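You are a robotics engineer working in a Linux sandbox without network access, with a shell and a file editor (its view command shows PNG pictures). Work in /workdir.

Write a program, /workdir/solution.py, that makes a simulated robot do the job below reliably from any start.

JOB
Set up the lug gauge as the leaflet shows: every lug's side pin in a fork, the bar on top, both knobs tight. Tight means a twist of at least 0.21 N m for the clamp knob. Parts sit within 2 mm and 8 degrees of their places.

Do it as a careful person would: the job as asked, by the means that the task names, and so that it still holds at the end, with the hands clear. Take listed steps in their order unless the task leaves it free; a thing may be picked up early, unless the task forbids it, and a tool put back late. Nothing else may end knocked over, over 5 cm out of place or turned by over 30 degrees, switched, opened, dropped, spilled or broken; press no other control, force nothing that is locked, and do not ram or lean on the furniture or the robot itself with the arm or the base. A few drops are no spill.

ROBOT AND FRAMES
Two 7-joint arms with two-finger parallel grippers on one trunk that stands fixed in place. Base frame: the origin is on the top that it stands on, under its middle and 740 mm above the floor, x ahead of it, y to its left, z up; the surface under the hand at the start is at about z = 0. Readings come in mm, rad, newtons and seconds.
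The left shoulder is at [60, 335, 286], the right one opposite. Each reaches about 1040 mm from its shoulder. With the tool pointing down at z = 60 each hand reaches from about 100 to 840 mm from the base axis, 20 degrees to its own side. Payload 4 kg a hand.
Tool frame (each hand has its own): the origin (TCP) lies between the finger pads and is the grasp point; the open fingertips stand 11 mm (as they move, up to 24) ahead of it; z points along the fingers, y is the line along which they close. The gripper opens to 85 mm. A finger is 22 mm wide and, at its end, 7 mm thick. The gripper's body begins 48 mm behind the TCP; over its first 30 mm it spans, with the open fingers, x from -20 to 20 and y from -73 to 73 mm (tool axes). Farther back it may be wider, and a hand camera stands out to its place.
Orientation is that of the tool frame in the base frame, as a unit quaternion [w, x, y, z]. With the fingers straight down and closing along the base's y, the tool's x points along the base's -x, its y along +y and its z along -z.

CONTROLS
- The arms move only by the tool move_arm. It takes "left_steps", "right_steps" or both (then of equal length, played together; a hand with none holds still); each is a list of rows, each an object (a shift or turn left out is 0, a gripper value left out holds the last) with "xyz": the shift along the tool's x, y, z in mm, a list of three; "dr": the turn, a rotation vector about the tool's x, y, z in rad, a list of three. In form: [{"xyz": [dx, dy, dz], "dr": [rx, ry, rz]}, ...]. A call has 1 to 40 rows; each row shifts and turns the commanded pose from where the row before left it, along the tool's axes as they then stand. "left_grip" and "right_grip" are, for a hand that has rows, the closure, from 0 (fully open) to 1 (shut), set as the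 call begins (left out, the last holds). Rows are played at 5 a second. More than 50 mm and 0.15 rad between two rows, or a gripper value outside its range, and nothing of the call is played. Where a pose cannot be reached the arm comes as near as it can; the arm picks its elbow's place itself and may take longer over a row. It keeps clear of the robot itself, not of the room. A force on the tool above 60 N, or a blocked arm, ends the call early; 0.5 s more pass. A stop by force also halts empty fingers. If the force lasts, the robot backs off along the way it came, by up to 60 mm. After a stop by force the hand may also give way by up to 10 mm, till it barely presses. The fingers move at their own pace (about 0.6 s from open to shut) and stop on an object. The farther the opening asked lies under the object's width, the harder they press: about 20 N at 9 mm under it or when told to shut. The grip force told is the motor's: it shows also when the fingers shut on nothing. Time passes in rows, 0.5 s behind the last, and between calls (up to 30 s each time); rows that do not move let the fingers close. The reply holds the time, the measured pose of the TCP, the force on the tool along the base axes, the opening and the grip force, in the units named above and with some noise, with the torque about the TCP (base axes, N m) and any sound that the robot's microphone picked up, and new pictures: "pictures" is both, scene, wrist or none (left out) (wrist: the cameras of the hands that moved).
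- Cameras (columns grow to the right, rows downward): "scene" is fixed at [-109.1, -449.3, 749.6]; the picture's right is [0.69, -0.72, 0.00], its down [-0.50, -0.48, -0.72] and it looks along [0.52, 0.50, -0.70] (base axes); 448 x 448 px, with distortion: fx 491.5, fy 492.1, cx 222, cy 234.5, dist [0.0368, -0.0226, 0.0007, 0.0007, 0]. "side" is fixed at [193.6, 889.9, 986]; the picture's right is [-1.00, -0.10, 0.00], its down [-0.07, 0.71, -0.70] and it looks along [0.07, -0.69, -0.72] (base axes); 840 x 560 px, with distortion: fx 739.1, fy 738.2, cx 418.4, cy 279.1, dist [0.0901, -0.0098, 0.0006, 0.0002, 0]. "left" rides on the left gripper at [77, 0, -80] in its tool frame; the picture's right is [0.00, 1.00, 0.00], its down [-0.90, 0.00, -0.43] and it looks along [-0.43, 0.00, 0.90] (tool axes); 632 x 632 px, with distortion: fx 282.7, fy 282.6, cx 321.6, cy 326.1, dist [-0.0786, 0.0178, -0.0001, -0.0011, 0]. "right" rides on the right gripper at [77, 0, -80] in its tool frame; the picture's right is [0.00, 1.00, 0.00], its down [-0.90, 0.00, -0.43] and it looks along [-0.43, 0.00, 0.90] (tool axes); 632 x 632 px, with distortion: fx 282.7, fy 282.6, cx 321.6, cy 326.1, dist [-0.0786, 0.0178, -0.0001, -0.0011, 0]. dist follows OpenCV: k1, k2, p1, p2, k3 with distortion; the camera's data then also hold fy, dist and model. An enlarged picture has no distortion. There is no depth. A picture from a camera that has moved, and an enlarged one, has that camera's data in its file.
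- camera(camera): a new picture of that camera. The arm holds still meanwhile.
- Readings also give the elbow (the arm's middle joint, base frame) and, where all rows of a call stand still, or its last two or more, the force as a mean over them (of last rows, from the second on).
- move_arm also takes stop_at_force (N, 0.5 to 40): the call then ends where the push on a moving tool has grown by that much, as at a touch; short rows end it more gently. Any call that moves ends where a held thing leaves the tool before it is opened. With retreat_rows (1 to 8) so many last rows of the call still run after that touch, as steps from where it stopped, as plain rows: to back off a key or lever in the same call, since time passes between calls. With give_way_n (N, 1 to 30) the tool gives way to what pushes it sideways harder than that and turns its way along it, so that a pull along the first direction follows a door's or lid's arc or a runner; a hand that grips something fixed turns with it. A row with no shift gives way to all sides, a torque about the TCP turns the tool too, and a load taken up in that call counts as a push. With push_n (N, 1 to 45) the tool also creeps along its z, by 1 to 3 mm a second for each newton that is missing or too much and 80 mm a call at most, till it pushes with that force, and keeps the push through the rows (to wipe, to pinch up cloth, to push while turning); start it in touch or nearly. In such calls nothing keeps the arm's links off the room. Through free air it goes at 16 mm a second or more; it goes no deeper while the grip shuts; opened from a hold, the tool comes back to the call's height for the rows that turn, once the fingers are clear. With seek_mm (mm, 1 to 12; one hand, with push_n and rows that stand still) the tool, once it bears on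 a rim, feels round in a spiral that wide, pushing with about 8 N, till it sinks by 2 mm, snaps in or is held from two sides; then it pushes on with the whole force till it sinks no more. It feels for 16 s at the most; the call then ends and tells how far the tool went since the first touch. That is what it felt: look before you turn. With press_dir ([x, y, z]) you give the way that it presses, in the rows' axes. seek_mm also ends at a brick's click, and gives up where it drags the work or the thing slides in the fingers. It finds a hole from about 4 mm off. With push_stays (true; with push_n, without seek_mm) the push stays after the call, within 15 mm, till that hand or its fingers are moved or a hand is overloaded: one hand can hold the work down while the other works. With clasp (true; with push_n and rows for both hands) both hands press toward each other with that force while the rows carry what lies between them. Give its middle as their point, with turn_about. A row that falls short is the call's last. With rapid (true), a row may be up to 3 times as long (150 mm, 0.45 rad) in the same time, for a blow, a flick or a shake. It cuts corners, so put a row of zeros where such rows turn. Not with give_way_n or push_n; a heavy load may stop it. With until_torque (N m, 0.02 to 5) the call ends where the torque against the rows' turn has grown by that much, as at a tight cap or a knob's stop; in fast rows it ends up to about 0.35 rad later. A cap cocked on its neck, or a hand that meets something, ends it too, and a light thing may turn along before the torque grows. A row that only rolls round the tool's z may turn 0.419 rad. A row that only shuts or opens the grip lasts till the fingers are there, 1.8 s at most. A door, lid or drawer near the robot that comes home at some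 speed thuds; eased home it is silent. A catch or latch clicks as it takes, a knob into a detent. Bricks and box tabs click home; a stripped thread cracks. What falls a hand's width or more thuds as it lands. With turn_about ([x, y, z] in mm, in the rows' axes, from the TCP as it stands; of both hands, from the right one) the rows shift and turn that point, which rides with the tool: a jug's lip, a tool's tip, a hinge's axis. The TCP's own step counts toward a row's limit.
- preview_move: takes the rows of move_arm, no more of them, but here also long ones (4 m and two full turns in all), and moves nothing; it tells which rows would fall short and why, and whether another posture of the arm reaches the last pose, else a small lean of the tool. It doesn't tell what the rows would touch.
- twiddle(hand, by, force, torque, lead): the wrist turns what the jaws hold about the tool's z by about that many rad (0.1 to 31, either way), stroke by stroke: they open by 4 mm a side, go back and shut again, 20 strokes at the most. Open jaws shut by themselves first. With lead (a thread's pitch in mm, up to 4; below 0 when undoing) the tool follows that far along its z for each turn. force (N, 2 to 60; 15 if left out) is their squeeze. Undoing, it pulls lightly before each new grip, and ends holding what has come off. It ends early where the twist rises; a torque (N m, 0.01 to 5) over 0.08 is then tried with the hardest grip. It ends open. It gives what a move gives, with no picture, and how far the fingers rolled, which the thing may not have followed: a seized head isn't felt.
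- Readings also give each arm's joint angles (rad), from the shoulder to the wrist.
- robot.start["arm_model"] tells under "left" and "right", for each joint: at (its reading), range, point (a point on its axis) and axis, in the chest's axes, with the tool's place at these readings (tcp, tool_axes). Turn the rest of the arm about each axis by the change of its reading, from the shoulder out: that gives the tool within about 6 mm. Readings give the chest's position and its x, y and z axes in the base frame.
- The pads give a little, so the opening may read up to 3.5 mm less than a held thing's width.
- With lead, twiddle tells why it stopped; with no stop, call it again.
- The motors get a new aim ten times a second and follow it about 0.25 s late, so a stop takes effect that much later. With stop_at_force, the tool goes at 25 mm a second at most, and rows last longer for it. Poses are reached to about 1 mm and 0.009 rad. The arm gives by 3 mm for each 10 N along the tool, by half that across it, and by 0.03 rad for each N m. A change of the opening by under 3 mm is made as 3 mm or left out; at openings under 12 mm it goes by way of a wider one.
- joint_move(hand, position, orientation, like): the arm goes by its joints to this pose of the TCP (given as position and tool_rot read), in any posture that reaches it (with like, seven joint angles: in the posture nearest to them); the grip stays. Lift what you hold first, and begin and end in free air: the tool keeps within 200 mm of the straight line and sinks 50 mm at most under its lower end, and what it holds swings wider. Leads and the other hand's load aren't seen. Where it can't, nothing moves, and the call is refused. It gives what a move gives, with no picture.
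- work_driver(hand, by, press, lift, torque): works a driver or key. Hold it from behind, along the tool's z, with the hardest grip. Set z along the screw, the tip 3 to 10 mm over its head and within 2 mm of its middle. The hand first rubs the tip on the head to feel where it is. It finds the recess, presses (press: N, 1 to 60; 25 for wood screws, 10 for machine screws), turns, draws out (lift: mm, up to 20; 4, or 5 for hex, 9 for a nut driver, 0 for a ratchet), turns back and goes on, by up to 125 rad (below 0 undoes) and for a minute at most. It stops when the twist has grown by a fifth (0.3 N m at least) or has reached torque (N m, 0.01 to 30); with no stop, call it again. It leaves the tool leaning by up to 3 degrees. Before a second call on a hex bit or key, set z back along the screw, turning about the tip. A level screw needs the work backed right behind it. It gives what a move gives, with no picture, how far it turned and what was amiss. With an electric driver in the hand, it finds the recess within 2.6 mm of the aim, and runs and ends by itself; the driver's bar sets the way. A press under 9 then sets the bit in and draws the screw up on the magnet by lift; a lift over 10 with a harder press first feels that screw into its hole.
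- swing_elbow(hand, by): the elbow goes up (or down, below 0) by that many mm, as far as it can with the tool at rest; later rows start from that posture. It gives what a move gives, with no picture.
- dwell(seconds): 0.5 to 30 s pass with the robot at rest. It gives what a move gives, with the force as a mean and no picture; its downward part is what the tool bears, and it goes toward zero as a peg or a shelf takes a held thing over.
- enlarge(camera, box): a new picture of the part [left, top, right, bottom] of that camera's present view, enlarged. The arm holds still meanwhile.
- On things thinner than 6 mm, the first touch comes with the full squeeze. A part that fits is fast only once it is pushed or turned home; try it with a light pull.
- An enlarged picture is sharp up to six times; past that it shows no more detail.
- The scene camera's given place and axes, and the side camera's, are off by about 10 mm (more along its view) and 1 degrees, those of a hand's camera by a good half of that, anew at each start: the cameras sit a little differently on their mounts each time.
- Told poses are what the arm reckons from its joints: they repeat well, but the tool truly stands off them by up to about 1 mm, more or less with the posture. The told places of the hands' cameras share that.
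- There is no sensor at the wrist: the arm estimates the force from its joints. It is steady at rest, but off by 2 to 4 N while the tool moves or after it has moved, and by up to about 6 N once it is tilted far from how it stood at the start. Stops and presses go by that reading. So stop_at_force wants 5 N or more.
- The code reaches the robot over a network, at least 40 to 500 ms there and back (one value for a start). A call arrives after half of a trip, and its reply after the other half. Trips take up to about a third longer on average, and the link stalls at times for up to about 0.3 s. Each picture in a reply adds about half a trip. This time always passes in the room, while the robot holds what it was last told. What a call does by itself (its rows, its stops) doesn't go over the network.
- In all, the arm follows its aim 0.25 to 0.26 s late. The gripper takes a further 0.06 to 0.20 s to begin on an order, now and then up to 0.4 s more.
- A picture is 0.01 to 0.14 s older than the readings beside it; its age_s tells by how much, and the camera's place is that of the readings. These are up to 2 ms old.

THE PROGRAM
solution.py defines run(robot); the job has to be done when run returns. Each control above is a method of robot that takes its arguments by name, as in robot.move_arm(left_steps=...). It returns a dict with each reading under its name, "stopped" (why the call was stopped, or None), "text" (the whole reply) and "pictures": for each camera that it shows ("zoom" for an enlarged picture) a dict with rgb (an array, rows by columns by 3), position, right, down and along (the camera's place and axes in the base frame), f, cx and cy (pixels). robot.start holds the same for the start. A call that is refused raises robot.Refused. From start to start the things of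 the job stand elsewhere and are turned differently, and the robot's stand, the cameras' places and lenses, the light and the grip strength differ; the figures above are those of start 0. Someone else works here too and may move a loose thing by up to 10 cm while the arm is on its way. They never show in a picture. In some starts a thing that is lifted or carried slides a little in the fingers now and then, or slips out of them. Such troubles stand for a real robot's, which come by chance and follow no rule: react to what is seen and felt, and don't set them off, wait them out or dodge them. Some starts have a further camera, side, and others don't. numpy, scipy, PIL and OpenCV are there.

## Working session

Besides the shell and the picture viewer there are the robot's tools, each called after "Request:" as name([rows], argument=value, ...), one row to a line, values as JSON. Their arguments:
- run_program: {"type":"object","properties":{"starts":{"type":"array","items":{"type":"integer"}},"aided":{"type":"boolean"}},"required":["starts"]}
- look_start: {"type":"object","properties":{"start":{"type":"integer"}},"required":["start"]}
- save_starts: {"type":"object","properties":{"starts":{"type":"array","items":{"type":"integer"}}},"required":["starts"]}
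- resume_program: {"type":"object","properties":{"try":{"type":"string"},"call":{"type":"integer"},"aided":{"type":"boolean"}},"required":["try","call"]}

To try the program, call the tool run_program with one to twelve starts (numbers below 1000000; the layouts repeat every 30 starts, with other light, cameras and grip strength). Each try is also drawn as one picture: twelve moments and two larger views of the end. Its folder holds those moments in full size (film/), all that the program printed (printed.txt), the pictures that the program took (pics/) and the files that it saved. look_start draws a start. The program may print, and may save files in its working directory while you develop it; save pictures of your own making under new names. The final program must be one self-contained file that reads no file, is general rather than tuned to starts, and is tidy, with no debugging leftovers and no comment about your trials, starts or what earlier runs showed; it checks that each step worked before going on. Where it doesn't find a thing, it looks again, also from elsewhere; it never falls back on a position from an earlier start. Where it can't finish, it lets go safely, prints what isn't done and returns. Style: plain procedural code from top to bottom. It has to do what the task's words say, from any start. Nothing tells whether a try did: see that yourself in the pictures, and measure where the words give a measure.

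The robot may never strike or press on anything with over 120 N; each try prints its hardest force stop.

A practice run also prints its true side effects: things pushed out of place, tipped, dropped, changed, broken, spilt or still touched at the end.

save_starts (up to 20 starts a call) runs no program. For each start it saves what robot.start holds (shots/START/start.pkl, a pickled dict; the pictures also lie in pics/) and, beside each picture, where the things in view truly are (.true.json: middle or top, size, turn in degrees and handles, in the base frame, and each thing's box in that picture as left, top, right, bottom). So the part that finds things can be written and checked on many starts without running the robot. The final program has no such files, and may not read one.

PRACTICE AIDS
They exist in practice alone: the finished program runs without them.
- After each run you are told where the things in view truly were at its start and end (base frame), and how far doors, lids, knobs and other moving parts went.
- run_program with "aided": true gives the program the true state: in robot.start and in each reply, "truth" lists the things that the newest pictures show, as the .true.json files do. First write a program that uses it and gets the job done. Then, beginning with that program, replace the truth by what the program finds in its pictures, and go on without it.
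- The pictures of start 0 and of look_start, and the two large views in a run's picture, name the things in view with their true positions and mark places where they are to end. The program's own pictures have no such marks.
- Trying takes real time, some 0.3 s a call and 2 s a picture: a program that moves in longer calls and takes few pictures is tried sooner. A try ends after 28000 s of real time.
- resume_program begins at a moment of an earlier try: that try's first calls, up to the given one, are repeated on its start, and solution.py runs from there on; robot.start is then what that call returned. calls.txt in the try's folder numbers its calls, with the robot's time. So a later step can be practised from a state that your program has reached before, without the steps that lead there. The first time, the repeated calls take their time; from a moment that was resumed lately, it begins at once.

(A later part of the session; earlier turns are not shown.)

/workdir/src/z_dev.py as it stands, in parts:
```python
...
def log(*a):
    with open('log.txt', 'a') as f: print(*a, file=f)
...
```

Request:
run_program(starts=[74,49,52,53,54,55,56,57,58,59,37,42])

```text
start 74: the program ran to its end; ended at 1071 s after 493 calls; force stops 0; side effects: none; picture: runs/026_start74/film.png
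truly, at the start (base frame, mm): gauge base middle [320.0, 140.0, 42.0], turned -90.0 degrees; plated lug middle [372.0, 345.0, 22.0], turned 166.0 degrees; plated lug middle [310.0, 313.0, 21.0], turned 162.0 degrees; plated lug middle [247.0, 345.0, 22.0], turned 174.0 degrees; nest block middle [179.0, 292.0, 20.0], turned 176.0 degrees; plated lug middle [335.0, -42.0, 19.0], turned 120.0 degrees; plated lug middle [283.0, -55.0, 22.0], turned -84.0 degrees; plated lug middle [418.0, -59.0, 18.0], turned -87.0 degrees; nest block middle [200.0, 3.0, 20.0], turned 53.0 degrees; gauge bar middle [407.0, 140.0, 23.0], turned -90.0 degrees; clamp knob middle [349.0, 451.0, 18.0], turned -62.0 degrees; clamp knob middle [308.0, -232.0, 8.0], turned -111.0 degrees; gauge leaflet middle [571.0, 117.0, 133.0], turned -89.0 degrees; gauge kit board middle [295.0, 140.0, 9.0], turned -90.0 degrees; white tray middle [555.0, 680.0, 15.0], turned -90.0 degrees
truly, at the end (base frame, mm): gauge base middle [320.0, 140.0, 42.0], turned -90.0 degrees; plated lug middle [320.0, 195.0, 46.0], turned 180.0 degrees; plated lug middle [320.0, 162.0, 46.0], turned 180.0 degrees; plated lug middle [320.0, 228.0, 46.0], turned -179.0 degrees; nest block middle [318.0, 195.0, 36.0], turned -90.0 degrees; plated lug middle [320.0, 51.0, 46.0], turned 180.0 degrees; plated lug middle [320.0, 85.0, 46.0], turned 179.0 degrees; plated lug middle [320.0, 118.0, 46.0], turned -179.0 degrees; nest block middle [317.0, 85.0, 36.0], turned -91.0 degrees; gauge bar middle [329.0, 140.0, 55.0], turned -90.0 degrees; clamp knob middle [330.0, 268.0, 67.0], turned 148.0 degrees; clamp knob middle [329.0, 12.0, 67.0], turned 120.0 degrees; yellow cloth middle [319.0, -402.0, 18.0], its own corners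 [[252.0, -336.0, 1.0], [216.0, -421.0, 21.0], [419.0, -431.0, 3.0], [354.0, -300.0, 1.0]], 34% lying open; white tray middle [555.0, 680.0, 15.0], turned -90.0 degrees
Setback: stopped in row 7 (left hand): the held thing left the tool; the commanded pose is now the measured one
Setback: the part sits askew in the fingers
The gauge is set up and both knobs are tight.

start 49: the program ran to its end; ended at 1117 s after 412 calls; force stops 0; side effects: none; picture: runs/026_start49/film.png
truly, at the start (base frame, mm): gauge base middle [337.0, 33.0, 42.0], turned -89.0 degrees; plated lug middle [389.0, 213.0, 22.0], turned 29.0 degrees; plated lug middle [322.0, 237.0, 22.0], turned -159.0 degrees; plated lug middle [271.0, 202.0, 21.0], turned 98.0 degrees; nest block middle [179.0, 202.0, 20.0], turned -75.0 degrees; plated lug middle [269.0, -44.0, 18.0], turned 165.0 degrees; plated lug middle [404.0, -177.0, 22.0], turned 35.0 degrees; plated lug middle [307.0, -158.0, 22.0], turned 127.0 degrees; nest block middle [199.0, -65.0, 20.0], turned 90.0 degrees; gauge bar middle [424.0, 34.0, 23.0], turned -89.0 degrees; clamp knob middle [389.0, 298.0, 18.0], turned -146.0 degrees; clamp knob middle [311.0, -214.0, 18.0], turned 120.0 degrees; gauge leaflet middle [570.0, 30.0, 133.0], turned -90.0 degrees; gauge kit board middle [312.0, 33.0, 9.0], turned -89.0 degrees; white tray middle [555.0, 580.0, 15.0], turned -90.0 degrees
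truly, at the end (base frame, mm): gauge base middle [337.0, 33.0, 42.0], turned -89.0 degrees; plated lug middle [337.0, 122.0, 46.0], turned -179.0 degrees; plated lug middle [337.0, 88.0, 46.0], turned -179.0 degrees; plated lug middle [337.0, 56.0, 46.0], turned -179.0 degrees; nest block middle [334.0, 89.0, 36.0], turned -89.0 degrees; plated lug middle [338.0, -54.0, 46.0], turned -179.0 degrees; plated lug middle [338.0, 12.0, 46.0], turned -179.0 degrees; plated lug middle [339.0, -21.0, 46.0], turned -179.0 degrees; nest block middle [335.0, -21.0, 36.0], turned -89.0 degrees; gauge bar middle [347.0, 34.0, 55.0], turned -89.0 degrees; clamp knob middle [348.0, -95.0, 67.0], turned 65.0 degrees; clamp knob middle [345.0, 161.0, 67.0], turned 11.0 degrees; yellow cloth middle [319.0, -502.0, 18.0], its own corners [[252.0, -436.0, 1.0], [216.0, -521.0, 21.0], [419.0, -531.0, 3.0], [354.0, -400.0, 1.0]], 34% lying open; white tray middle [555.0, 580.0, 15.0], turned -90.0 degrees
Setback: stopped in row 24 (left hand): the held thing left the tool; the commanded pose is now the measured one
The gauge is set up and both knobs are tight.

start 52: the program ran to its end; ended at 1120 s after 502 calls; force stops 0; side effects: none; picture: runs/026_start52/film.png
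truly, at the start (base frame, mm): gauge base middle [285.0, 30.0, 42.0], turned -90.0 degrees; plated lug middle [202.0, 185.0, 18.0], turned 17.0 degrees; plated lug middle [386.0, 220.0, 18.0], turned 47.0 degrees; plated lug middle [273.0, 205.0, 22.0], turned -95.0 degrees; nest block middle [93.0, 179.0, 15.0], turned 80.0 degrees; plated lug middle [382.0, -140.0, 18.0], turned -88.0 degrees; plated lug middle [268.0, -145.0, 18.0], turned -178.0 degrees; plated lug middle [207.0, -131.0, 18.0], turned -142.0 degrees; nest block middle [125.0, -94.0, 20.0], turned 94.0 degrees; gauge bar middle [372.0, 30.0, 23.0], turned -90.0 degrees; clamp knob middle [379.0, 307.0, 18.0], turned 37.0 degrees; clamp knob middle [212.0, -220.0, 18.0], turned 38.0 degrees; gauge leaflet middle [522.0, 18.0, 133.0], turned -88.0 degrees; gauge kit board middle [260.0, 30.0, 9.0], turned -90.0 degrees
truly, at the end (base frame, mm): gauge base middle [285.0, 30.0, 42.0], turned -90.0 degrees; plated lug middle [285.0, 118.0, 46.0], turned 180.0 degrees; plated lug middle [285.0, 52.0, 46.0], turned 180.0 degrees; plated lug middle [285.0, 85.0, 46.0], turned 180.0 degrees; nest block middle [282.0, 85.0, 36.0], turned -90.0 degrees; plated lug middle [286.0, -58.0, 46.0], turned -179.0 degrees; plated lug middle [285.0, -25.0, 46.0], turned -180.0 degrees; plated lug middle [285.0, 8.0, 46.0], turned -180.0 degrees; nest block middle [282.0, -25.0, 36.0], turned -90.0 degrees; gauge bar middle [294.0, 30.0, 55.0], turned -90.0 degrees; clamp knob middle [294.0, -98.0, 67.0], turned -25.0 degrees; clamp knob middle [294.0, 158.0, 67.0], turned -22.0 degrees; yellow cloth middle [269.0, -502.0, 18.0], its own corners [[202.0, -436.0, 1.0], [166.0, -521.0, 21.0], [370.0, -531.0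, 3.0], [304.0, -400.0, 1.0]], 34% lying open; white tray middle [505.0, 580.0, 15.0], turned -90.0 degrees
Setback: stopped in row 18 (right hand): the held thing left the tool; the commanded pose is now the measured one
Setback: the part is no longer where it was
Setback: the part is no longer where it was
Setback: the part is no longer where it was
The gauge is set up and both knobs are tight.

start 53: the program ran to its end; ended at 870 s after 362 calls; force stops 0; side effects: none; picture: runs/026_start53/film.png
truly, at the start (base frame, mm): gauge base middle [373.0, -7.0, 42.0], turned -93.0 degrees; plated lug middle [470.0, 196.0, 18.0], turned -144.0 degrees; plated lug middle [381.0, 185.0, 22.0], turned -106.0 degrees; plated lug middle [321.0, 179.0, 22.0], turned 61.0 degrees; nest block middle [225.0, 237.0, 20.0], turned -173.0 degrees; plated lug middle [449.0, -214.0, 20.0], turned -16.0 degrees; plated lug middle [345.0, -181.0, 22.0], turned 23.0 degrees; plated lug middle [290.0, -208.0, 22.0], turned -177.0 degrees; nest block middle [263.0, -32.0, 20.0], turned 70.0 degrees; gauge bar middle [460.0, -11.0, 23.0], turned -93.0 degrees; clamp knob middle [372.0, 306.0, 18.0], turned -23.0 degrees; clamp knob middle [443.0, -262.0, 18.0], turned 150.0 degrees; gauge kit board middle [348.0, -5.0, 9.0], turned -93.0 degrees; gauge leaflet middle [620.0, -20.0, 133.0], turned -90.0 degrees; yellow cloth middle [369.0, -552.0, 18.0], its own corners [[302.0, -486.0, 1.0], [266.0, -571.0, 21.0], [469.0, -581.0, 3.0], [404.0, -450.0, 1.0]], 34% lying open
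truly, at the end (base frame, mm): gauge base middle [373.0, -7.0, 42.0], turned -93.0 degrees; plated lug middle [377.0, 81.0, 46.0], turned 178.0 degrees; plated lug middle [374.0, 15.0, 46.0], turned 177.0 degrees; plated lug middle [376.0, 48.0, 46.0], turned 177.0 degrees; nest block middle [373.0, 48.0, 36.0], turned -93.0 degrees; plated lug middle [369.0, -95.0, 46.0], turned 178.0 degrees; plated lug middle [371.0, -62.0, 46.0], turned 177.0 degrees; plated lug middle [372.0, -29.0, 46.0], turned 177.0 degrees; nest block middle [367.0, -62.0, 36.0], turned -93.0 degrees; gauge bar middle [382.0, -7.0, 55.0], turned -93.0 degrees; clamp knob middle [375.0, -135.0, 67.0], turned -156.0 degrees; clamp knob middle [388.0, 121.0, 67.0], turned 19.0 degrees; yellow cloth middle [369.0, -552.0, 18.0], its own corners [[302.0, -486.0, 1.0], [266.0, -571.0, 21.0], [469.0, -581.0, 3.0], [404.0, -450.0, 1.0]], 34% lying open; white tray middle [605.0, 530.0, 15.0], turned -90.0 degrees
The gauge is set up and both knobs are tight.

start 54: the program ran to its end; ended at 955 s after 388 calls; force stops 0; side effects: none; picture: runs/026_start54/film.png
truly, at the start (base frame, mm): gauge base middle [335.0, 30.0, 42.0], turned -90.0 degrees; plated lug middle [374.0, 251.0, 22.0], turned -170.0 degrees; plated lug middle [260.0, 253.0, 22.0], turned 95.0 degrees; plated lug middle [259.0, 188.0, 18.0], turned 161.0 degrees; nest block middle [139.0, 143.0, 16.0], turned 140.0 degrees; plated lug middle [257.0, -129.0, 18.0], turned -94.0 degrees; plated lug middle [306.0, -182.0, 22.0], turned -5.0 degrees; plated lug middle [262.0, -175.0, 22.0], turned -174.0 degrees; nest block middle [196.0, -39.0, 20.0], turned -72.0 degrees; gauge bar middle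 [422.0, 30.0, 23.0], turned -90.0 degrees; clamp knob middle [432.0, 282.0, 18.0], turned 42.0 degrees; clamp knob middle [350.0, -282.0, 18.0], turned -117.0 degrees; gauge leaflet middle [570.0, -1.0, 133.0], turned -89.0 degrees; gauge kit board middle [310.0, 30.0, 9.0], turned -90.0 degrees
truly, at the end (base frame, mm): gauge base middle [335.0, 30.0, 42.0], turned -90.0 degrees; plated lug middle [336.0, 84.0, 46.0], turned -180.0 degrees; plated lug middle [336.0, 118.0, 46.0], turned 180.0 degrees; plated lug middle [335.0, 51.0, 46.0], turned 180.0 degrees; nest block middle [332.0, 85.0, 36.0], turned -90.0 degrees; plated lug middle [335.0, -58.0, 46.0], turned 180.0 degrees; plated lug middle [336.0, -25.0, 46.0], turned -180.0 degrees; plated lug middle [335.0, 8.0, 46.0], turned -180.0 degrees; nest block middle [333.0, -25.0, 36.0], turned -90.0 degrees; gauge bar middle [344.0, 29.0, 55.0], turned -90.0 degrees; clamp knob middle [344.0, -98.0, 67.0], turned -106.0 degrees; clamp knob middle [344.0, 158.0, 67.0], turned -94.0 degrees; yellow cloth middle [319.0, -502.0, 18.0], its own corners [[252.0, -436.0, 1.0], [216.0, -521.0, 21.0], [420.0, -531.0, 3.0], [354.0, -400.0, 1.0]], 34% lying open; white tray middle [555.0, 580.0, 15.0], turned -90.0 degrees
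The gauge is set up and both knobs are tight.

start 55: the program ran to its end; ended at 894 s after 355 calls; force stops 0; side effects: none; picture: runs/026_start55/film.png
truly, at the start (base frame, mm): gauge base middle [335.0, 30.0, 42.0], turned -90.0 degrees; plated lug middle [260.0, 52.0, 18.0], turned 115.0 degrees; plated lug middle [267.0, 176.0, 18.0], turned -160.0 degrees; plated lug middle [262.0, 235.0, 22.0], turned 174.0 degrees; nest block middle [162.0, 143.0, 18.0], turned -80.0 degrees; plated lug middle [359.0, -171.0, 22.0], turned -82.0 degrees; plated lug middle [293.0, -194.0, 22.0], turned -146.0 degrees; plated lug middle [438.0, -156.0, 18.0], turned -111.0 degrees; nest block middle [190.0, -147.0, 20.0], turned -78.0 degrees; gauge bar middle [422.0, 30.0, 23.0], turned -90.0 degrees; clamp knob middle [358.0, 330.0, 18.0], turned -146.0 degrees; clamp knob middle [407.0, -296.0, 18.0], turned -89.0 degrees; gauge leaflet middle [573.0, 48.0, 133.0], turned -90.0 degrees; gauge kit board middle [310.0, 30.0, 9.0], turned -90.0 degrees
truly, at the end (base frame, mm): gauge base middle [335.0, 30.0, 42.0], turned -90.0 degrees; plated lug middle [336.0, 52.0, 46.0], turned -180.0 degrees; plated lug middle [336.0, 85.0, 46.0], turned -180.0 degrees; plated lug middle [335.0, 118.0, 46.0], turned -180.0 degrees; nest block middle [333.0, 85.0, 36.0], turned -90.0 degrees; plated lug middle [335.0, -25.0, 46.0], turned 180.0 degrees; plated lug middle [336.0, -58.0, 46.0], turned -180.0 degrees; plated lug middle [335.0, 8.0, 46.0], turned -180.0 degrees; nest block middle [332.0, -25.0, 36.0], turned -90.0 degrees; gauge bar middle [344.0, 30.0, 55.0], turned -90.0 degrees; clamp knob middle [344.0, -98.0, 67.0], turned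 48.0 degrees; clamp knob middle [344.0, 158.0, 67.0], turned -53.0 degrees; yellow cloth middle [319.0, -502.0, 18.0], its own corners [[252.0, -436.0, 1.0], [216.0, -521.0, 21.0], [420.0, -531.0, 3.0], [354.0, -400.0, 1.0]], 34% lying open; white tray middle [555.0, 580.0, 15.0], turned -90.0 degrees
The gauge is set up and both knobs are tight.

start 56: the program ran to its end; ended at 926 s after 380 calls; force stops 0; side effects: none; picture: runs/026_start56/film.png
truly, at the start (base frame, mm): gauge base middle [387.0, -8.0, 42.0], turned -90.0 degrees; plated lug middle [480.0, 192.0, 18.0], turned -73.0 degrees; plated lug middle [401.0, 181.0, 22.0], turned 44.0 degrees; plated lug middle [306.0, 174.0, 22.0], turned -107.0 degrees; nest block middle [253.0, 98.0, 20.0], turned 17.0 degrees; plated lug middle [425.0, -210.0, 22.0], turned -52.0 degrees; plated lug middle [482.0, -216.0, 18.0], turned -152.0 degrees; plated lug middle [367.0, -217.0, 22.0], turned -27.0 degrees; nest block middle [250.0, -34.0, 20.0], turned -38.0 degrees; gauge bar middle [474.0, -8.0, 23.0], turned -90.0 degrees; clamp knob middle [460.0, 261.0, 18.0], turned -102.0 degrees; clamp knob middle [404.0, -323.0, 18.0], turned -141.0 degrees; gauge kit board middle [362.0, -8.0, 9.0], turned -90.0 degrees; gauge leaflet middle [621.0, -77.0, 133.0], turned -89.0 degrees; yellow cloth middle [369.0, -552.0, 18.0], its own corners [[302.0, -486.0, 1.0], [266.0, -571.0, 21.0], [469.0, -581.0, 3.0], [404.0, -450.0, 1.0]], 34% lying open
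truly, at the end (base frame, mm): gauge base middle [387.0, -8.0, 42.0], turned -90.0 degrees; plated lug middle [387.0, 80.0, 46.0], turned 180.0 degrees; plated lug middle [388.0, 47.0, 46.0], turned 180.0 degrees; plated lug middle [387.0, 14.0, 46.0], turned -180.0 degrees; nest block middle [385.0, 47.0, 36.0], turned -90.0 degrees; plated lug middle [388.0, -31.0, 46.0], turned -180.0 degrees; plated lug middle [388.0, -97.0, 46.0], turned -180.0 degrees; plated lug middle [388.0, -64.0, 46.0], turned -180.0 degrees; nest block middle [385.0, -64.0, 36.0], turned -90.0 degrees; gauge bar middle [397.0, -8.0, 55.0], turned -90.0 degrees; clamp knob middle [397.0, -136.0, 67.0], turned 131.0 degrees; clamp knob middle [396.0, 120.0, 67.0], turned -125.0 degrees; yellow cloth middle [369.0, -552.0, 18.0], its own corners [[302.0, -486.0, 1.0], [266.0, -571.0, 21.0], [469.0, -581.0, 3.0], [404.0, -450.0, 1.0]], 34% lying open; white tray middle [605.0, 530.0, 15.0], turned -90.0 degrees
Setback: the part is no longer where it was
The gauge is set up and both knobs are tight.

start 57: the program ran to its end; ended at 984 s after 382 calls; force stops 0; side effects: none; picture: runs/026_start57/film.png
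truly, at the start (base frame, mm): gauge base middle [382.0, -29.0, 42.0], turned -91.0 degrees; plated lug middle [298.0, 45.0, 18.0], turned -126.0 degrees; plated lug middle [482.0, 163.0, 18.0], turned -162.0 degrees; plated lug middle [386.0, 188.0, 22.0], turned 156.0 degrees; nest block middle [200.0, 129.0, 17.0], turned 118.0 degrees; plated lug middle [429.0, -235.0, 22.0], turned -167.0 degrees; plated lug middle [364.0, -233.0, 22.0], turned 159.0 degrees; plated lug middle [303.0, -249.0, 22.0], turned 154.0 degrees; nest block middle [232.0, -160.0, 20.0], turned 33.0 degrees; gauge bar middle [469.0, -31.0, 23.0], turned -91.0 degrees; clamp knob middle [310.0, 259.0, 18.0], turned -127.0 degrees; clamp knob middle [321.0, -344.0, 18.0], turned -35.0 degrees; gauge leaflet middle [622.0, -3.0, 133.0], turned -89.0 degrees; gauge kit board middle [357.0, -28.0, 9.0], turned -91.0 degrees; yellow cloth middle [369.0, -552.0, 18.0], its own corners [[302.0, -486.0, 1.0], [266.0, -571.0, 21.0], [469.0, -581.0, 3.0], [404.0, -450.0, 1.0]], 34% lying open
truly, at the end (base frame, mm): gauge base middle [382.0, -29.0, 42.0], turned -91.0 degrees; plated lug middle [384.0, 26.0, 46.0], turned 178.0 degrees; plated lug middle [383.0, -7.0, 46.0], turned 179.0 degrees; plated lug middle [385.0, 59.0, 46.0], turned 179.0 degrees; nest block middle [381.0, 26.0, 36.0], turned -91.0 degrees; plated lug middle [381.0, -51.0, 46.0], turned 178.0 degrees; plated lug middle [381.0, -84.0, 46.0], turned 178.0 degrees; plated lug middle [379.0, -117.0, 46.0], turned 179.0 degrees; nest block middle [378.0, -84.0, 36.0], turned -92.0 degrees; gauge bar middle [391.0, -29.0, 55.0], turned -91.0 degrees; clamp knob middle [388.0, -157.0, 67.0], turned 118.0 degrees; clamp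 knob middle [394.0, 99.0, 68.0], turned 43.0 degrees; yellow cloth middle [369.0, -552.0, 18.0], its own corners [[302.0, -486.0, 1.0], [266.0, -571.0, 21.0], [469.0, -581.0, 3.0], [404.0, -450.0, 1.0]], 34% lying open; white tray middle [605.0, 530.0, 15.0], turned -90.0 degrees
Setback: the part is no longer where it was
The gauge is set up and both knobs are tight.

start 58: the program ran to its end; ended at 1551 s after 443 calls; force stops 0; side effects: none; picture: runs/026_start58/film.png
truly, at the start (base frame, mm): gauge base middle [338.0, 44.0, 42.0], turned -90.0 degrees; plated lug middle [390.0, 248.0, 22.0], turned 166.0 degrees; plated lug middle [326.0, 249.0, 22.0], turned -160.0 degrees; plated lug middle [273.0, 200.0, 18.0], turned -106.0 degrees; nest block middle [200.0, 190.0, 20.0], turned -81.0 degrees; plated lug middle [388.0, -161.0, 22.0], turned -166.0 degrees; plated lug middle [439.0, -169.0, 18.0], turned -67.0 degrees; plated lug middle [277.0, -128.0, 18.0], turned 170.0 degrees; nest block middle [202.0, -117.0, 20.0], turned 92.0 degrees; gauge bar middle [425.0, 44.0, 23.0], turned -90.0 degrees; clamp knob middle [376.0, 302.0, 18.0], turned 107.0 degrees; clamp knob middle [421.0, -254.0, 18.0], turned 116.0 degrees; gauge leaflet middle [578.0, 5.0, 133.0], turned -90.0 degrees; gauge kit board middle [313.0, 44.0, 9.0], turned -90.0 degrees; yellow cloth middle [319.0, -502.0, 18.0], its own corners [[252.0, -436.0, 1.0], [216.0, -521.0, 21.0], [419.0, -531.0, 3.0], [354.0, -400.0, 1.0]], 34% lying open; white tray middle [555.0, 580.0, 15.0], turned -90.0 degrees
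truly, at the end (base frame, mm): gauge base middle [338.0, 44.0, 42.0], turned -91.0 degrees; plated lug middle [339.0, 99.0, 46.0], turned 179.0 degrees; plated lug middle [339.0, 66.0, 46.0], turned 179.0 degrees; plated lug middle [340.0, 132.0, 46.0], turned 179.0 degrees; nest block middle [336.0, 99.0, 36.0], turned -91.0 degrees; plated lug middle [338.0, 22.0, 46.0], turned 179.0 degrees; plated lug middle [338.0, -44.0, 46.0], turned 179.0 degrees; plated lug middle [338.0, -11.0, 46.0], turned 179.0 degrees; nest block middle [335.0, -11.0, 36.0], turned -91.0 degrees; gauge bar middle [347.0, 44.0, 55.0], turned -91.0 degrees; clamp knob middle [348.0, 172.0, 67.0], turned 43.0 degrees; clamp knob middle [346.0, -84.0, 67.0], turned -50.0 degrees; yellow cloth middle [319.0, -502.0, 18.0], its own corners [[252.0, -436.0, 1.0], [216.0, -521.0, 21.0], [419.0, -531.0, 3.0], [354.0, -400.0, 1.0]], 34% lying open; white tray middle [555.0, 580.0, 15.0], turned -90.0 degrees
Setback: a knob does not come tight
The gauge is set up and both knobs are tight.

start 59: the program ran to its end; ended at 1187 s after 431 calls; force stops 0; side effects: none; picture: runs/026_start59/film.png
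truly, at the start (base frame, mm): gauge base middle [313.0, 23.0, 42.0], turned 87.0 degrees; plated lug middle [431.0, 212.0, 18.0], turned 100.0 degrees; plated lug middle [350.0, 227.0, 22.0], turned 137.0 degrees; plated lug middle [274.0, 205.0, 20.0], turned 116.0 degrees; nest block middle [167.0, 208.0, 18.0], turned 116.0 degrees; plated lug middle [353.0, -172.0, 22.0], turned -160.0 degrees; plated lug middle [435.0, -145.0, 18.0], turned 98.0 degrees; plated lug middle [271.0, -178.0, 22.0], turned -53.0 degrees; nest block middle [232.0, -36.0, 20.0], turned -90.0 degrees; gauge bar middle [427.0, 38.0, 23.0], turned -90.0 degrees; clamp knob middle [354.0, 292.0, 18.0], turned 54.0 degrees; clamp knob middle [381.0, -242.0, 18.0], turned 167.0 degrees; gauge leaflet middle [577.0, 52.0, 133.0], turned -91.0 degrees; gauge kit board middle [315.0, 38.0, 9.0], turned -90.0 degrees
truly, at the end (base frame, mm): gauge base middle [313.0, 23.0, 42.0], turned 87.0 degrees; plated lug middle [310.0, -32.0, 46.0], turned -4.0 degrees; plated lug middle [308.0, -65.0, 46.0], turned -2.0 degrees; plated lug middle [312.0, 1.0, 46.0], turned -3.0 degrees; nest block middle [313.0, -32.0, 36.0], turned 87.0 degrees; plated lug middle [318.0, 111.0, 46.0], turned -3.0 degrees; plated lug middle [314.0, 46.0, 46.0], turned -3.0 degrees; plated lug middle [316.0, 78.0, 46.0], turned -2.0 degrees; nest block middle [319.0, 78.0, 36.0], turned 87.0 degrees; gauge bar middle [304.0, 24.0, 55.0], turned -93.0 degrees; clamp knob middle [311.0, 152.0, 67.0], turned -170.0 degrees; clamp knob middle [297.0, -104.0, 67.0], turned 102.0 degrees; yellow cloth middle [319.0, -502.0, 18.0], its own corners [[252.0, -436.0, 1.0], [216.0, -521.0, 21.0], [419.0, -531.0, 3.0],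 [354.0, -400.0, 1.0]], 34% lying open; white tray middle [555.0, 580.0, 15.0], turned -90.0 degrees
Setback: stopped in row 2 (right hand): the held thing left the tool; the commanded pose is now the measured one
The gauge is set up and both knobs are tight.

start 37: the program ran to its end; ended at 1020 s after 486 calls; force stops 0; side effects: none; picture: runs/026_start37/film.png
truly, at the start (base frame, mm): gauge base middle [335.0, 130.0, 42.0], turned -90.0 degrees; plated lug middle [403.0, 331.0, 22.0], turned -45.0 degrees; plated lug middle [322.0, 335.0, 22.0], turned -160.0 degrees; plated lug middle [259.0, 295.0, 18.0], turned 178.0 degrees; nest block middle [208.0, 223.0, 20.0], turned -148.0 degrees; plated lug middle [419.0, -60.0, 18.0], turned 91.0 degrees; plated lug middle [354.0, -77.0, 22.0], turned -165.0 degrees; plated lug middle [255.0, 4.0, 18.0], turned -139.0 degrees; nest block middle [183.0, -6.0, 20.0], turned 102.0 degrees; gauge bar middle [422.0, 130.0, 23.0], turned -90.0 degrees; clamp knob middle [259.0, 363.0, 18.0], turned 126.0 degrees; clamp knob middle [323.0, -240.0, 8.0], turned 95.0 degrees; gauge leaflet middle [572.0, 96.0, 133.0], turned -90.0 degrees; gauge kit board middle [310.0, 130.0, 9.0], turned -90.0 degrees; white tray middle [555.0, 680.0, 15.0], turned -90.0 degrees; yellow cloth middle [319.0, -402.0, 18.0], its own corners [[252.0, -336.0, 1.0], [216.0, -421.0, 21.0], [420.0, -431.0, 3.0], [354.0, -300.0, 1.0]], 34% lying open
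truly, at the end (base frame, mm): gauge base middle [335.0, 128.0, 42.0], turned -90.0 degrees; plated lug middle [336.0, 216.0, 46.0], turned 180.0 degrees; plated lug middle [336.0, 183.0, 46.0], turned 180.0 degrees; plated lug middle [336.0, 151.0, 46.0], turned 180.0 degrees; nest block middle [333.0, 184.0, 36.0], turned -90.0 degrees; plated lug middle [336.0, 107.0, 46.0], turned -180.0 degrees; plated lug middle [336.0, 74.0, 46.0], turned 180.0 degrees; plated lug middle [335.0, 41.0, 46.0], turned 180.0 degrees; nest block middle [333.0, 74.0, 36.0], turned -90.0 degrees; gauge bar middle [344.0, 129.0, 66.0], turned -90.0 degrees; clamp knob middle [259.0, 363.0, 18.0], turned 126.0 degrees; clamp knob middle [323.0, -240.0, 8.0], turned 95.0 degrees; yellow cloth middle [319.0, -402.0, 18.0], its own corners [[252.0, -336.0, 1.0], [216.0, -421.0, 21.0], [420.0, -431.0, 3.0], [354.0, -300.0, 1.0]], 34% lying open; white tray middle [555.0, 680.0, 15.0], turned -90.0 degrees
Setback: stopped in row 2 (right hand): the held thing left the tool; the commanded pose is now the measured one
Setback: no bar part was found
Setback: a gold part has left its seat
Setback: no gold part was found
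Setback: no gold part was found
Setback: no gold part was found
Setback: no gold part was found
Setback: no gold part was found
Not done. Parts not set: gold, bar, knob, knob - the knobs may not be tight.

start 42: the program ran to its end; ended at 1069 s after 389 calls; force stops 0; side effects: none; picture: runs/026_start42/film.png
truly, at the start (base frame, mm): gauge base middle [335.0, 30.0, 42.0], turned -90.0 degrees; plated lug middle [263.0, 6.0, 18.0], turned 87.0 degrees; plated lug middle [322.0, 235.0, 22.0], turned -160.0 degrees; plated lug middle [262.0, 235.0, 22.0], turned 174.0 degrees; nest block middle [200.0, 102.0, 20.0], turned 151.0 degrees; plated lug middle [422.0, -163.0, 18.0], turned 119.0 degrees; plated lug middle [266.0, -181.0, 22.0], turned 152.0 degrees; plated lug middle [261.0, -67.0, 18.0], turned -161.0 degrees; nest block middle [157.0, -147.0, 17.0], turned 89.0 degrees; gauge bar middle [422.0, 30.0, 23.0], turned -90.0 degrees; clamp knob middle [424.0, 331.0, 18.0], turned 44.0 degrees; clamp knob middle [370.0, -309.0, 12.0], turned -130.0 degrees; gauge leaflet middle [570.0, 30.0, 133.0], turned -90.0 degrees; gauge kit board middle [310.0, 30.0, 9.0], turned -90.0 degrees
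truly, at the end (base frame, mm): gauge base middle [334.0, 30.0, 42.0], turned -90.0 degrees; plated lug middle [334.0, 85.0, 46.0], turned -180.0 degrees; plated lug middle [334.0, 52.0, 46.0], turned -180.0 degrees; plated lug middle [334.0, 118.0, 46.0], turned -180.0 degrees; nest block middle [332.0, 85.0, 36.0], turned -90.0 degrees; plated lug middle [335.0, -25.0, 46.0], turned -180.0 degrees; plated lug middle [335.0, 8.0, 46.0], turned -180.0 degrees; plated lug middle [335.0, -58.0, 46.0], turned -180.0 degrees; nest block middle [332.0, -25.0, 36.0], turned -90.0 degrees; gauge bar middle [343.0, 30.0, 55.0], turned -90.0 degrees; clamp knob middle [343.0, 158.0, 67.0], turned -23.0 degrees; clamp knob middle [344.0, -98.0, 67.0], turned -15.0 degrees; yellow cloth middle [319.0, -502.0, 18.0], its own corners [[252.0, -436.0, 1.0], [216.0, -521.0, 21.0], [419.0, -531.0, 3.0], [354.0, -400.0, 1.0]], 34% lying open; white tray middle [555.0, 580.0, 15.0], turned -90.0 degrees
The gauge is set up and both knobs are tight.
```

```bash
cd /workdir; cat > lg.sh <<'E'
#!/bin/bash
# lg.sh RUN FROMPATTERN N
grep -A$3 -m1 -- "$2" runs/$1/log.txt | grep -v "^chest\|^right_\|^left_\|^[a-z]* joints allow\|shares\|^stopped\|^STOP" | sed -e "s/\['time_s: /t/; s/\"[a-z]* joints allow[^\"]*\"//; s/stopped in row 3 (.* hand): it sank and bears again, or is held from two sides; the commanded pose is now the measured one/SANK/" | cut -c1-${4:-220}
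E
chmod +x lg.sh; ./lg.sh 026_start37 "===== bar" 85; echo; echo "#### 59";  ./lg.sh 026_start59 "===== bar" 50
```

```text
===== bar 350.2
seated [ 0.12 -0.33 -0.17] [-0.37  0.28  0.23] 0.65
seated [-0.16  0.07  0.1 ] [0.18 0.25 0.23] 0.62
seated [ 0.32  0.03 -0.22] [-0.43  0.27  0.12] 0.59
seated [-0.15 -0.32  0.05] [0.12 0.22 0.08] 0.59
seated [-0.22 -0.03  0.08] [ 0.17  0.14 -0.28] 0.65
seated [0.14 0.08 0.15] [0.03 0.32 0.16] 0.7
close bar right [421.6 130.3  17.9  90.    1.5] 0.74
plan right 0.0 pitch 0 tcp [ 0.    0.   26.19] open 28 twist 0.67 0.55 span 598.0
pregrasp [-0.07 -0.12 -0.12] [ 0.18  0.17 -0.03] 0.78
  press [ 0.33 -0.45 -0.2 ] [-0. -5.  2.] [-0.4, -0.5, 0.6]
grip 17.9 21.7 [-0.5, -0.6, 0.8]
hover 40 held [-0.06 -0.29  0.53] [ 0.01 -0.15 -0.05] 0.68 base [-0.42  0.75 -0.41] 0.17 0.74 17.9
hover 28 held [-0.01 -0.05  0.1 ] [ 0.08 -0.01  0.  ] 0.7 base [-0.16 -0.05 -0.15] -0.0 0.71 17.9
  settle [-0.61  0.3  -0.27] [ 1.  1. -2.]
  settle [-0.51  0.4  -0.37] [-1.  2. -2.]
  settle [0.09 0.2  0.33] [ 1.  1. -2.]
  press [  0.38   0.41 -12.17] [ 1. -2. -2.] [-1.1, -1.4, 1.5]
lack 12.17
  press [  0.88  -0.19 -10.67] [ 2. -0. -2.] [-1.7, 0.0, -2.9]
lack 10.68
  feel [-0.42 -1.19 -9.37] [-19.  58.   4.] [-1.1, 0.0, 0.9] SANK']
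lack 9.37
  feel [-0.42 -0.99 -8.47] [-22.  60.  -2.] [-1.6, -1.4, 0.6] SANK']
lack 8.47
  feel [-0.72 -1.99 -7.17] [-53.  83.  -9.] [-1.2, -1.2, 0.6] SANK']
lack 7.17
MISS [344.9 129.8 116.4  89.9 179.8] [ 0.15 -0.06 -0.71] [-0.  0.  0.] [0.909, 0.735, -0.185, 1.433, 0.152, 0.983, 0.436]  0.003]
TROUBLE stopped in row 2 (right hand): the held thing left the tool; the commanded pose is now the measured one 434.5
base [336.6 128.5  26.3 -90.1   0. ] [0.39, 0.39, 0.2]
base [335.1 129.   25.3 -90.    0. ] [0.34, 0.34, 0.34, 0.34, 0.34, 0.25]
base [335.1 128.9  25.4 -90.    0. ] [0.3]
survey bar [[364, 136, 51], [164, 39, 17], [160, 227, 7], [162, 130, 14]]
survey knob [[260, 363, 17], [324, -241, 6], [328, 112, 31], [358, 221, 28], [359, 210, 50]]
seated [0.34 0.31 0.05] [ 1.35 -0.66  0.34] 0.19
mark step 252 d 64
===== bar 483.5
close bar right [326.1 174.1  48.1  90.1   1.7] 0.3
close bar right [364.5 183.   29.4  89.6  20.7] 0.27
close bar right [156.7  63.   -0.4  90.   23.9] 0.23
close bar left [161.7 234.9   9.9  90.    0.5] 0.31
close bar left [158.   53.6  -0.3  90.   15.2] 0.32
TROUBLE no bar part was found 523.9
base [336.5 128.4  25.9 -90.1   0. ] [0.34, 0.33, 0.22]
base [335.8 128.3  26.5 -90.1   0. ] [0.35, 0.35, 0.25, 0.35, 0.34, 0.24]
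base [335.8 128.3  26.4 -90.1   0. ] [0.29]
survey bar [[169, 167, 20], [180, 163, 36], [316, 192, 33]]
survey knob [[261, 363, 17], [324, -240, 7], [364, 107, 30], [369, 174, 55], [365, 139, 30]]
mark step 298 d 76
===== bar 554.6
seated [ 0.11 -0.24 -0.06] [ 1.75 -0.43 -1.92] 0.19
TROUBLE a gold part has left its seat 570.8
base [336.4 128.6  26.9 -90.    0. ] [0.4, 0.4, 0.32]
base [335.7 128.2  25.9 -90.1   0. ] [0.35, 0.36, 0.34, 0.35, 0.36, 0.35]
base [335.7 128.3  26.1 -90.1   0. ] [0.3]
survey gold [[327, 136, 44], [323, 207, 47], [323, 173, 47], [421, -349, 14]]
survey bar [[361, 118, 32], [169, 120, 33], [164, 146, 18], [170, 238, 37]]
survey knob [[324, -241, 7], [260, 363, 17], [373, 151, 39], [115, 343, 5], [374, 241, 25]]
seated [ 0.07 -0.35  0.03] [-1.21  0.34  0.81] 0.27
mark step 321 d 80
===== gold 616.1
close gold left [324.5 140.4  58.3  72.8 151.2] 0.27
close gold left [317.1 147.2  45.1 -99.1 151.7] 0.24
close gold left [333.7 211.6  36.   89.2  87.1] 0.32
close gold left [327.3 180.4  62.9 -78.3 143.1] 0.28
close gold right [ 434.5 -357.7    8.1  -84.    75.9] 0.25

#### 59
===== bar 395.0
seated [-0.18 -0.02  0.09] [ 0.81  0.32 -0.27] 0.59
seated [-0.02 -0.3   0.07] [-0.18  0.09  0.1 ] 0.67
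seated [ 0.03 -0.41  0.09] [-0.31  0.06  0.11] 0.68
seated [0.17 0.07 0.22] [-0.65  0.04  0.7 ] 0.66
seated [ 0.15 -0.37  0.28] [-0.13  0.29 -0.06] 0.68
seated [-0.08 -0.02  0.29] [ 0.28 -0.   -0.43] 0.66
close bar right [427.6  38.6  18.5  89.8   0.6] 0.8
plan right 0.0 pitch 0 tcp [ 0.    0.   26.19] open 28 twist 0.78 0.54 span 530.0
pregrasp [-0.79 -0.7   0.33] [ 0.2   0.01 -0.01] 0.82
  press [ 0.02 -0.47 -0.23] [0. 2. 2.] [-0.3, -0.3, 0.5]
grip 18.0 26.1 [-0.1, -0.1, 0.7]
MISS [427.1  37.7  70.1  89.8 179.3] [-0.38 -0.17 -0.34] [-0.  0.  0.] [0.7, 0.761, -0.127, 1.557, 0.101, 0.831, 0.705]  0.705, 0.0]
TROUBLE stopped in row 2 (right hand): the held thing left the tool; the commanded pose is now the measured one 427.2
base [315.3  23.9  26.1  86.7   0. ] [0.58, 0.58, 0.35]
base [313.7  24.   26.3  86.8   0. ] [0.6, 0.61, 0.61, 0.6, 0.61, 0.61]
base [313.7  24.   26.4  86.8   0. ] [0.53]
survey bar [[429, 37, 24]]
survey knob [[384, -241, 19], [356, 293, 19], [315, 35, 35], [317, 69, 33], [320, 104, 41]]
mark step 244 d 61
===== bar 462.3
seated [-0.18 -0.03  0.06] [ 0.77  0.17 -0.31] 0.59
seated [-0.02 -0.31  0.05] [-0.29  0.02  0.15] 0.67
seated [ 0.03 -0.4   0.08] [-0.3   0.08  0.16] 0.68
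seated [0.17 0.05 0.19] [-0.71 -0.05  0.72] 0.66
seated [ 0.1  -0.22  0.19] [ 0.63  0.24 -0.5 ] 0.69
seated [-0.07 -0.02  0.31] [ 0.29 -0.05 -0.39] 0.66
close bar right [426.3  37.3  18.3  89.6   0.4] 0.81
plan right 0.0 pitch 0 tcp [ 0.    0.   26.19] open 28 twist 0.77 0.54 span 527.0
pregrasp [-0.68 -0.72  0.3 ] [ 0.16  0.05 -0.04] 0.82
  press [-0.31 -0.07 -0.19] [ 3. -3. -5.] [-1.2, 0.3, 2.1]
grip 18.0 26.2 [-1.1, 0.6, 1.6]
hover 40 held [-0.49 -0.14 -0.12] [-0.02 -0.34 -0.15] 0.75 base [-0.69 -0.28  0.48] -0.1 0.65 18.0
hover 28 held [0.01 0.01 0.19] [ 0.01 -0.08  0.  ] 0.73 base [ 0.16 -0.23 -0.07] 0.02 0.69 18.0
  settle [-0.35  0.47  0.55] [-4. -2.  1.]
  press [ -0.31  -0.05 -16.25] [-2.  5. -0.] [-0.5, -1.9, -0.1]
lack 16.25
```

```bash
cd /workdir && ./lg.sh 026_start58 "mark clamp" 80 330 | grep -v settle
```

```text
mark clamp 278 d 74
rise right + [-0.18 -0.11  7.63] 0.63 bar [-0.15 -0.1   0.16] 0.74 419.2
twiddle 18.0 0.15 [0.06 0.18 2.78] t485.8', 'fingers rolled: 15.708', 'strokes: 6']
rise right - [-0.27 -0.09  7.94] 0.6 bar [ 0.81 -0.22  0.5 ] 0.75 503.5
twiddle 18.0 0.15 [-1.05  0.05  3.1 ] t568.8', 'fingers rolled: 14.835', 'strokes: 6']
rise right - [-0.24 -0.08  4.99] 0.53 bar [ 0.03 -0.12  0.43] 0.76 588.4
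twiddle 18.0 0.15 [-0.2  -0.76  2.44] t653.0', 'fingers rolled: 14.835', 'strokes: 6']
rise right + [-0.18 -0.08  4.53] 0.59 bar [-0.75  0.17  0.28] 0.74 673.0
twiddle 16.3 0.15 [-0.84 -0.37  3.19] t739.7', 'fingers rolled: 15.708', 'strokes: 6']
rise right - [-0.24 -0.1   2.05] 0.52 bar [ 0.58 -0.14  0.47] 0.76 757.4
twiddle 3.8 0.15 [-0.02  0.17  0.7 ] t781.4', 'fingers rolled: 3.787', 'strokes: 3']
rise right - [-0.24 -0.08  1.33] 0.53 bar [-0.04  0.01  0.47] 0.76 783.5
twiddle 2.2 0.15 [-0.99 -0.02  0.18] t795.8', 'fingers rolled: 2.199', 'strokes: 2']
rise right + [-0.19 -0.08  1.4 ] 0.58 bar [-0.42  0.1   0.32] 0.74 816.1
twiddle 2.2 0.15 [-1.15  0.6   1.05] t827.2', 'fingers rolled: 2.199', 'strokes: 2']
rise right + [-0.17 -0.06  1.04] 0.63 bar [-0.26 -0.12  0.34] 0.74 833.0
twiddle 2.2 0.15 [-0.89  0.18  0.8 ] t846.4', 'fingers rolled: 2.199', 'strokes: 2']
rise right - [-0.25 -0.09  0.88] 0.55 bar [ 0.61 -0.31  0.42] 0.75 852.6
twiddle 2.2 0.15 [-0.31 -0.34  0.33] t863.7', 'fingers rolled: 2.199', 'strokes: 2']
rise right + [-0.15 -0.05  0.66] 0.61 bar [-0.56  0.22  0.22] 0.75 883.8
twiddle 2.2 0.15 [-0.83 -0.01  0.42] t895.1', 'fingers rolled: 2.199', 'strokes: 2']
rise right - [-0.23 -0.07  0.36] 0.56 bar [0.68 0.12 0.32] 0.78 901.3
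twiddle 2.2 0.15 [0.38 0.1  0.71] t915.6', 'fingers rolled: 0.0', 'strokes: 2', 'stopped: the twist at the wrist rose to the torque asked for']
mark down 356 d 85
rise right + [-0.14 -0.07  0.58] 0.59 bar [-0.63  0.09  0.21] 0.74 918.7
twiddle 8 0.34 [-0.97  0.3   0.23] t936.8', 'fingers rolled: 0.646', 'strokes: 2', 'stopped: the twist at the wrist rose to the torque asked for']
rise right - [-0.21 -0.08  0.4 ] 0.57 bar [ 0.57 -0.09  0.51] 0.74 939.9
twiddle 8 0.34 [-0.06  0.09 -0.15] t954.4', 'fingers rolled: 0.035', 'strokes: 2', 'stopped: the twist at the wrist rose to the torque asked for']
rise right + [-0.16 -0.1   0.56] 0.56 bar [-0.39  0.06  0.01] 0.75 957.5
twiddle 8 0.34 [-0.26 -0.13 -0.49] t1026.2', 'fingers rolled: 7.47', 'strokes: 7']
rise right + [-0.13 -0.08  0.7 ] 0.56 bar [ 0.14  0.12 -0.07] 0.74 1031.1
twiddle 8 0.34 [-0.71 -0.61 -1.05] t1098.4', 'fingers rolled: 7.47', 'strokes: 7']
rise right + [-0.09 -0.09  0.74] 0.57 bar [-0.07  0.19 -0.05] 0.74 1103.3
twiddle 8 0.34 [-0.73 -0.52 -1.31] t1160.0', 'fingers rolled: 7.994', 'strokes: 7']
rise right + [-0.08 -0.08  0.75] 0.56 bar [-0.06 -0.02 -0.09] 0.74 1165.3
twiddle 8 0.34 [-0.28 -1.55 -1.4 ] t1216.5', 'fingers rolled: 7.994', 'strokes: 6']
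TROUBLE a knob does not come tight 1216.5
base [339.4  44.2  26.8 -90.6   0. ] [0.59, 0.57, 0.4]
base [338.1  44.4  26.4 -90.6   0. ] [0.6, 0.61, 0.56, 0.6, 0.61, 0.55]
base [338.1  44.3  26.4 -90.6   0. ] [0.52]
mark clamp 409 d 93
rise right + [-0.06 -0.09  0.74] 0.57 bar [ 0.32 -0.65  0.04] 0.73 1252.4
twiddle 2.2 0.15 [ 0.24  0.23 -0.94] t1266.8', 'fingers rolled: 0.035', 'strokes: 2', 'stopped: the twist at the wrist rose to the torque asked for']
mark down 414 d 94
rise right - [-0.14 -0.07  0.39] 0.58 bar [ 0.12 -0.4   0.38] 0.77 1269.9
twiddle 8 0.34 [-0.46  0.22  0.34] t1339.3', 'fingers rolled: 5.603', 'strokes: 9', 'stopped: the twist at the wrist rose to the torque asked for']
rise right + [-0.06 -0.07  0.6 ] 0.58 bar [ 0.16  0.31 -0.06] 0.74 1342.5
twiddle 8 0.34 [-0.85 -0.75 -0.47] t1412.2', 'fingers rolled: 7.994', 'strokes: 8']
rise right + [-0.06 -0.09  0.75] 0.57 bar [-0.14 -0.1   0.04] 0.73 1415.5
twiddle 8 0.34 [-0.81 -1.55 -1.32] t1475.7', 'fingers rolled: 3.386', 'strokes: 8', 'stopped: the twist at the wrist rose to the torque asked for']
rise right - [-0.15 -0.07  0.42] 0.57 bar [ 0.05 -0.26  0.4 ] 0.76 1481.1
twiddle 8 0.34 [-0.73  0.08  0.16] t1536.3', 'fingers rolled: 5.62', 'strokes: 7', 'stopped: the twist at the wrist rose to the torque asked for']
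rise right - [-0.15 -0.07  0.44] 0.56 bar [0.19 0.12 0.3 ] 0.77 1538.2
rise right + [-0.03 -0.07  0.69] 0.59 bar [-0.33  0.15  0.14] 0.74 1541.7
seated [-0.08  0.36  0.24] [-0.32 -0.36  0.23] 0.62
```

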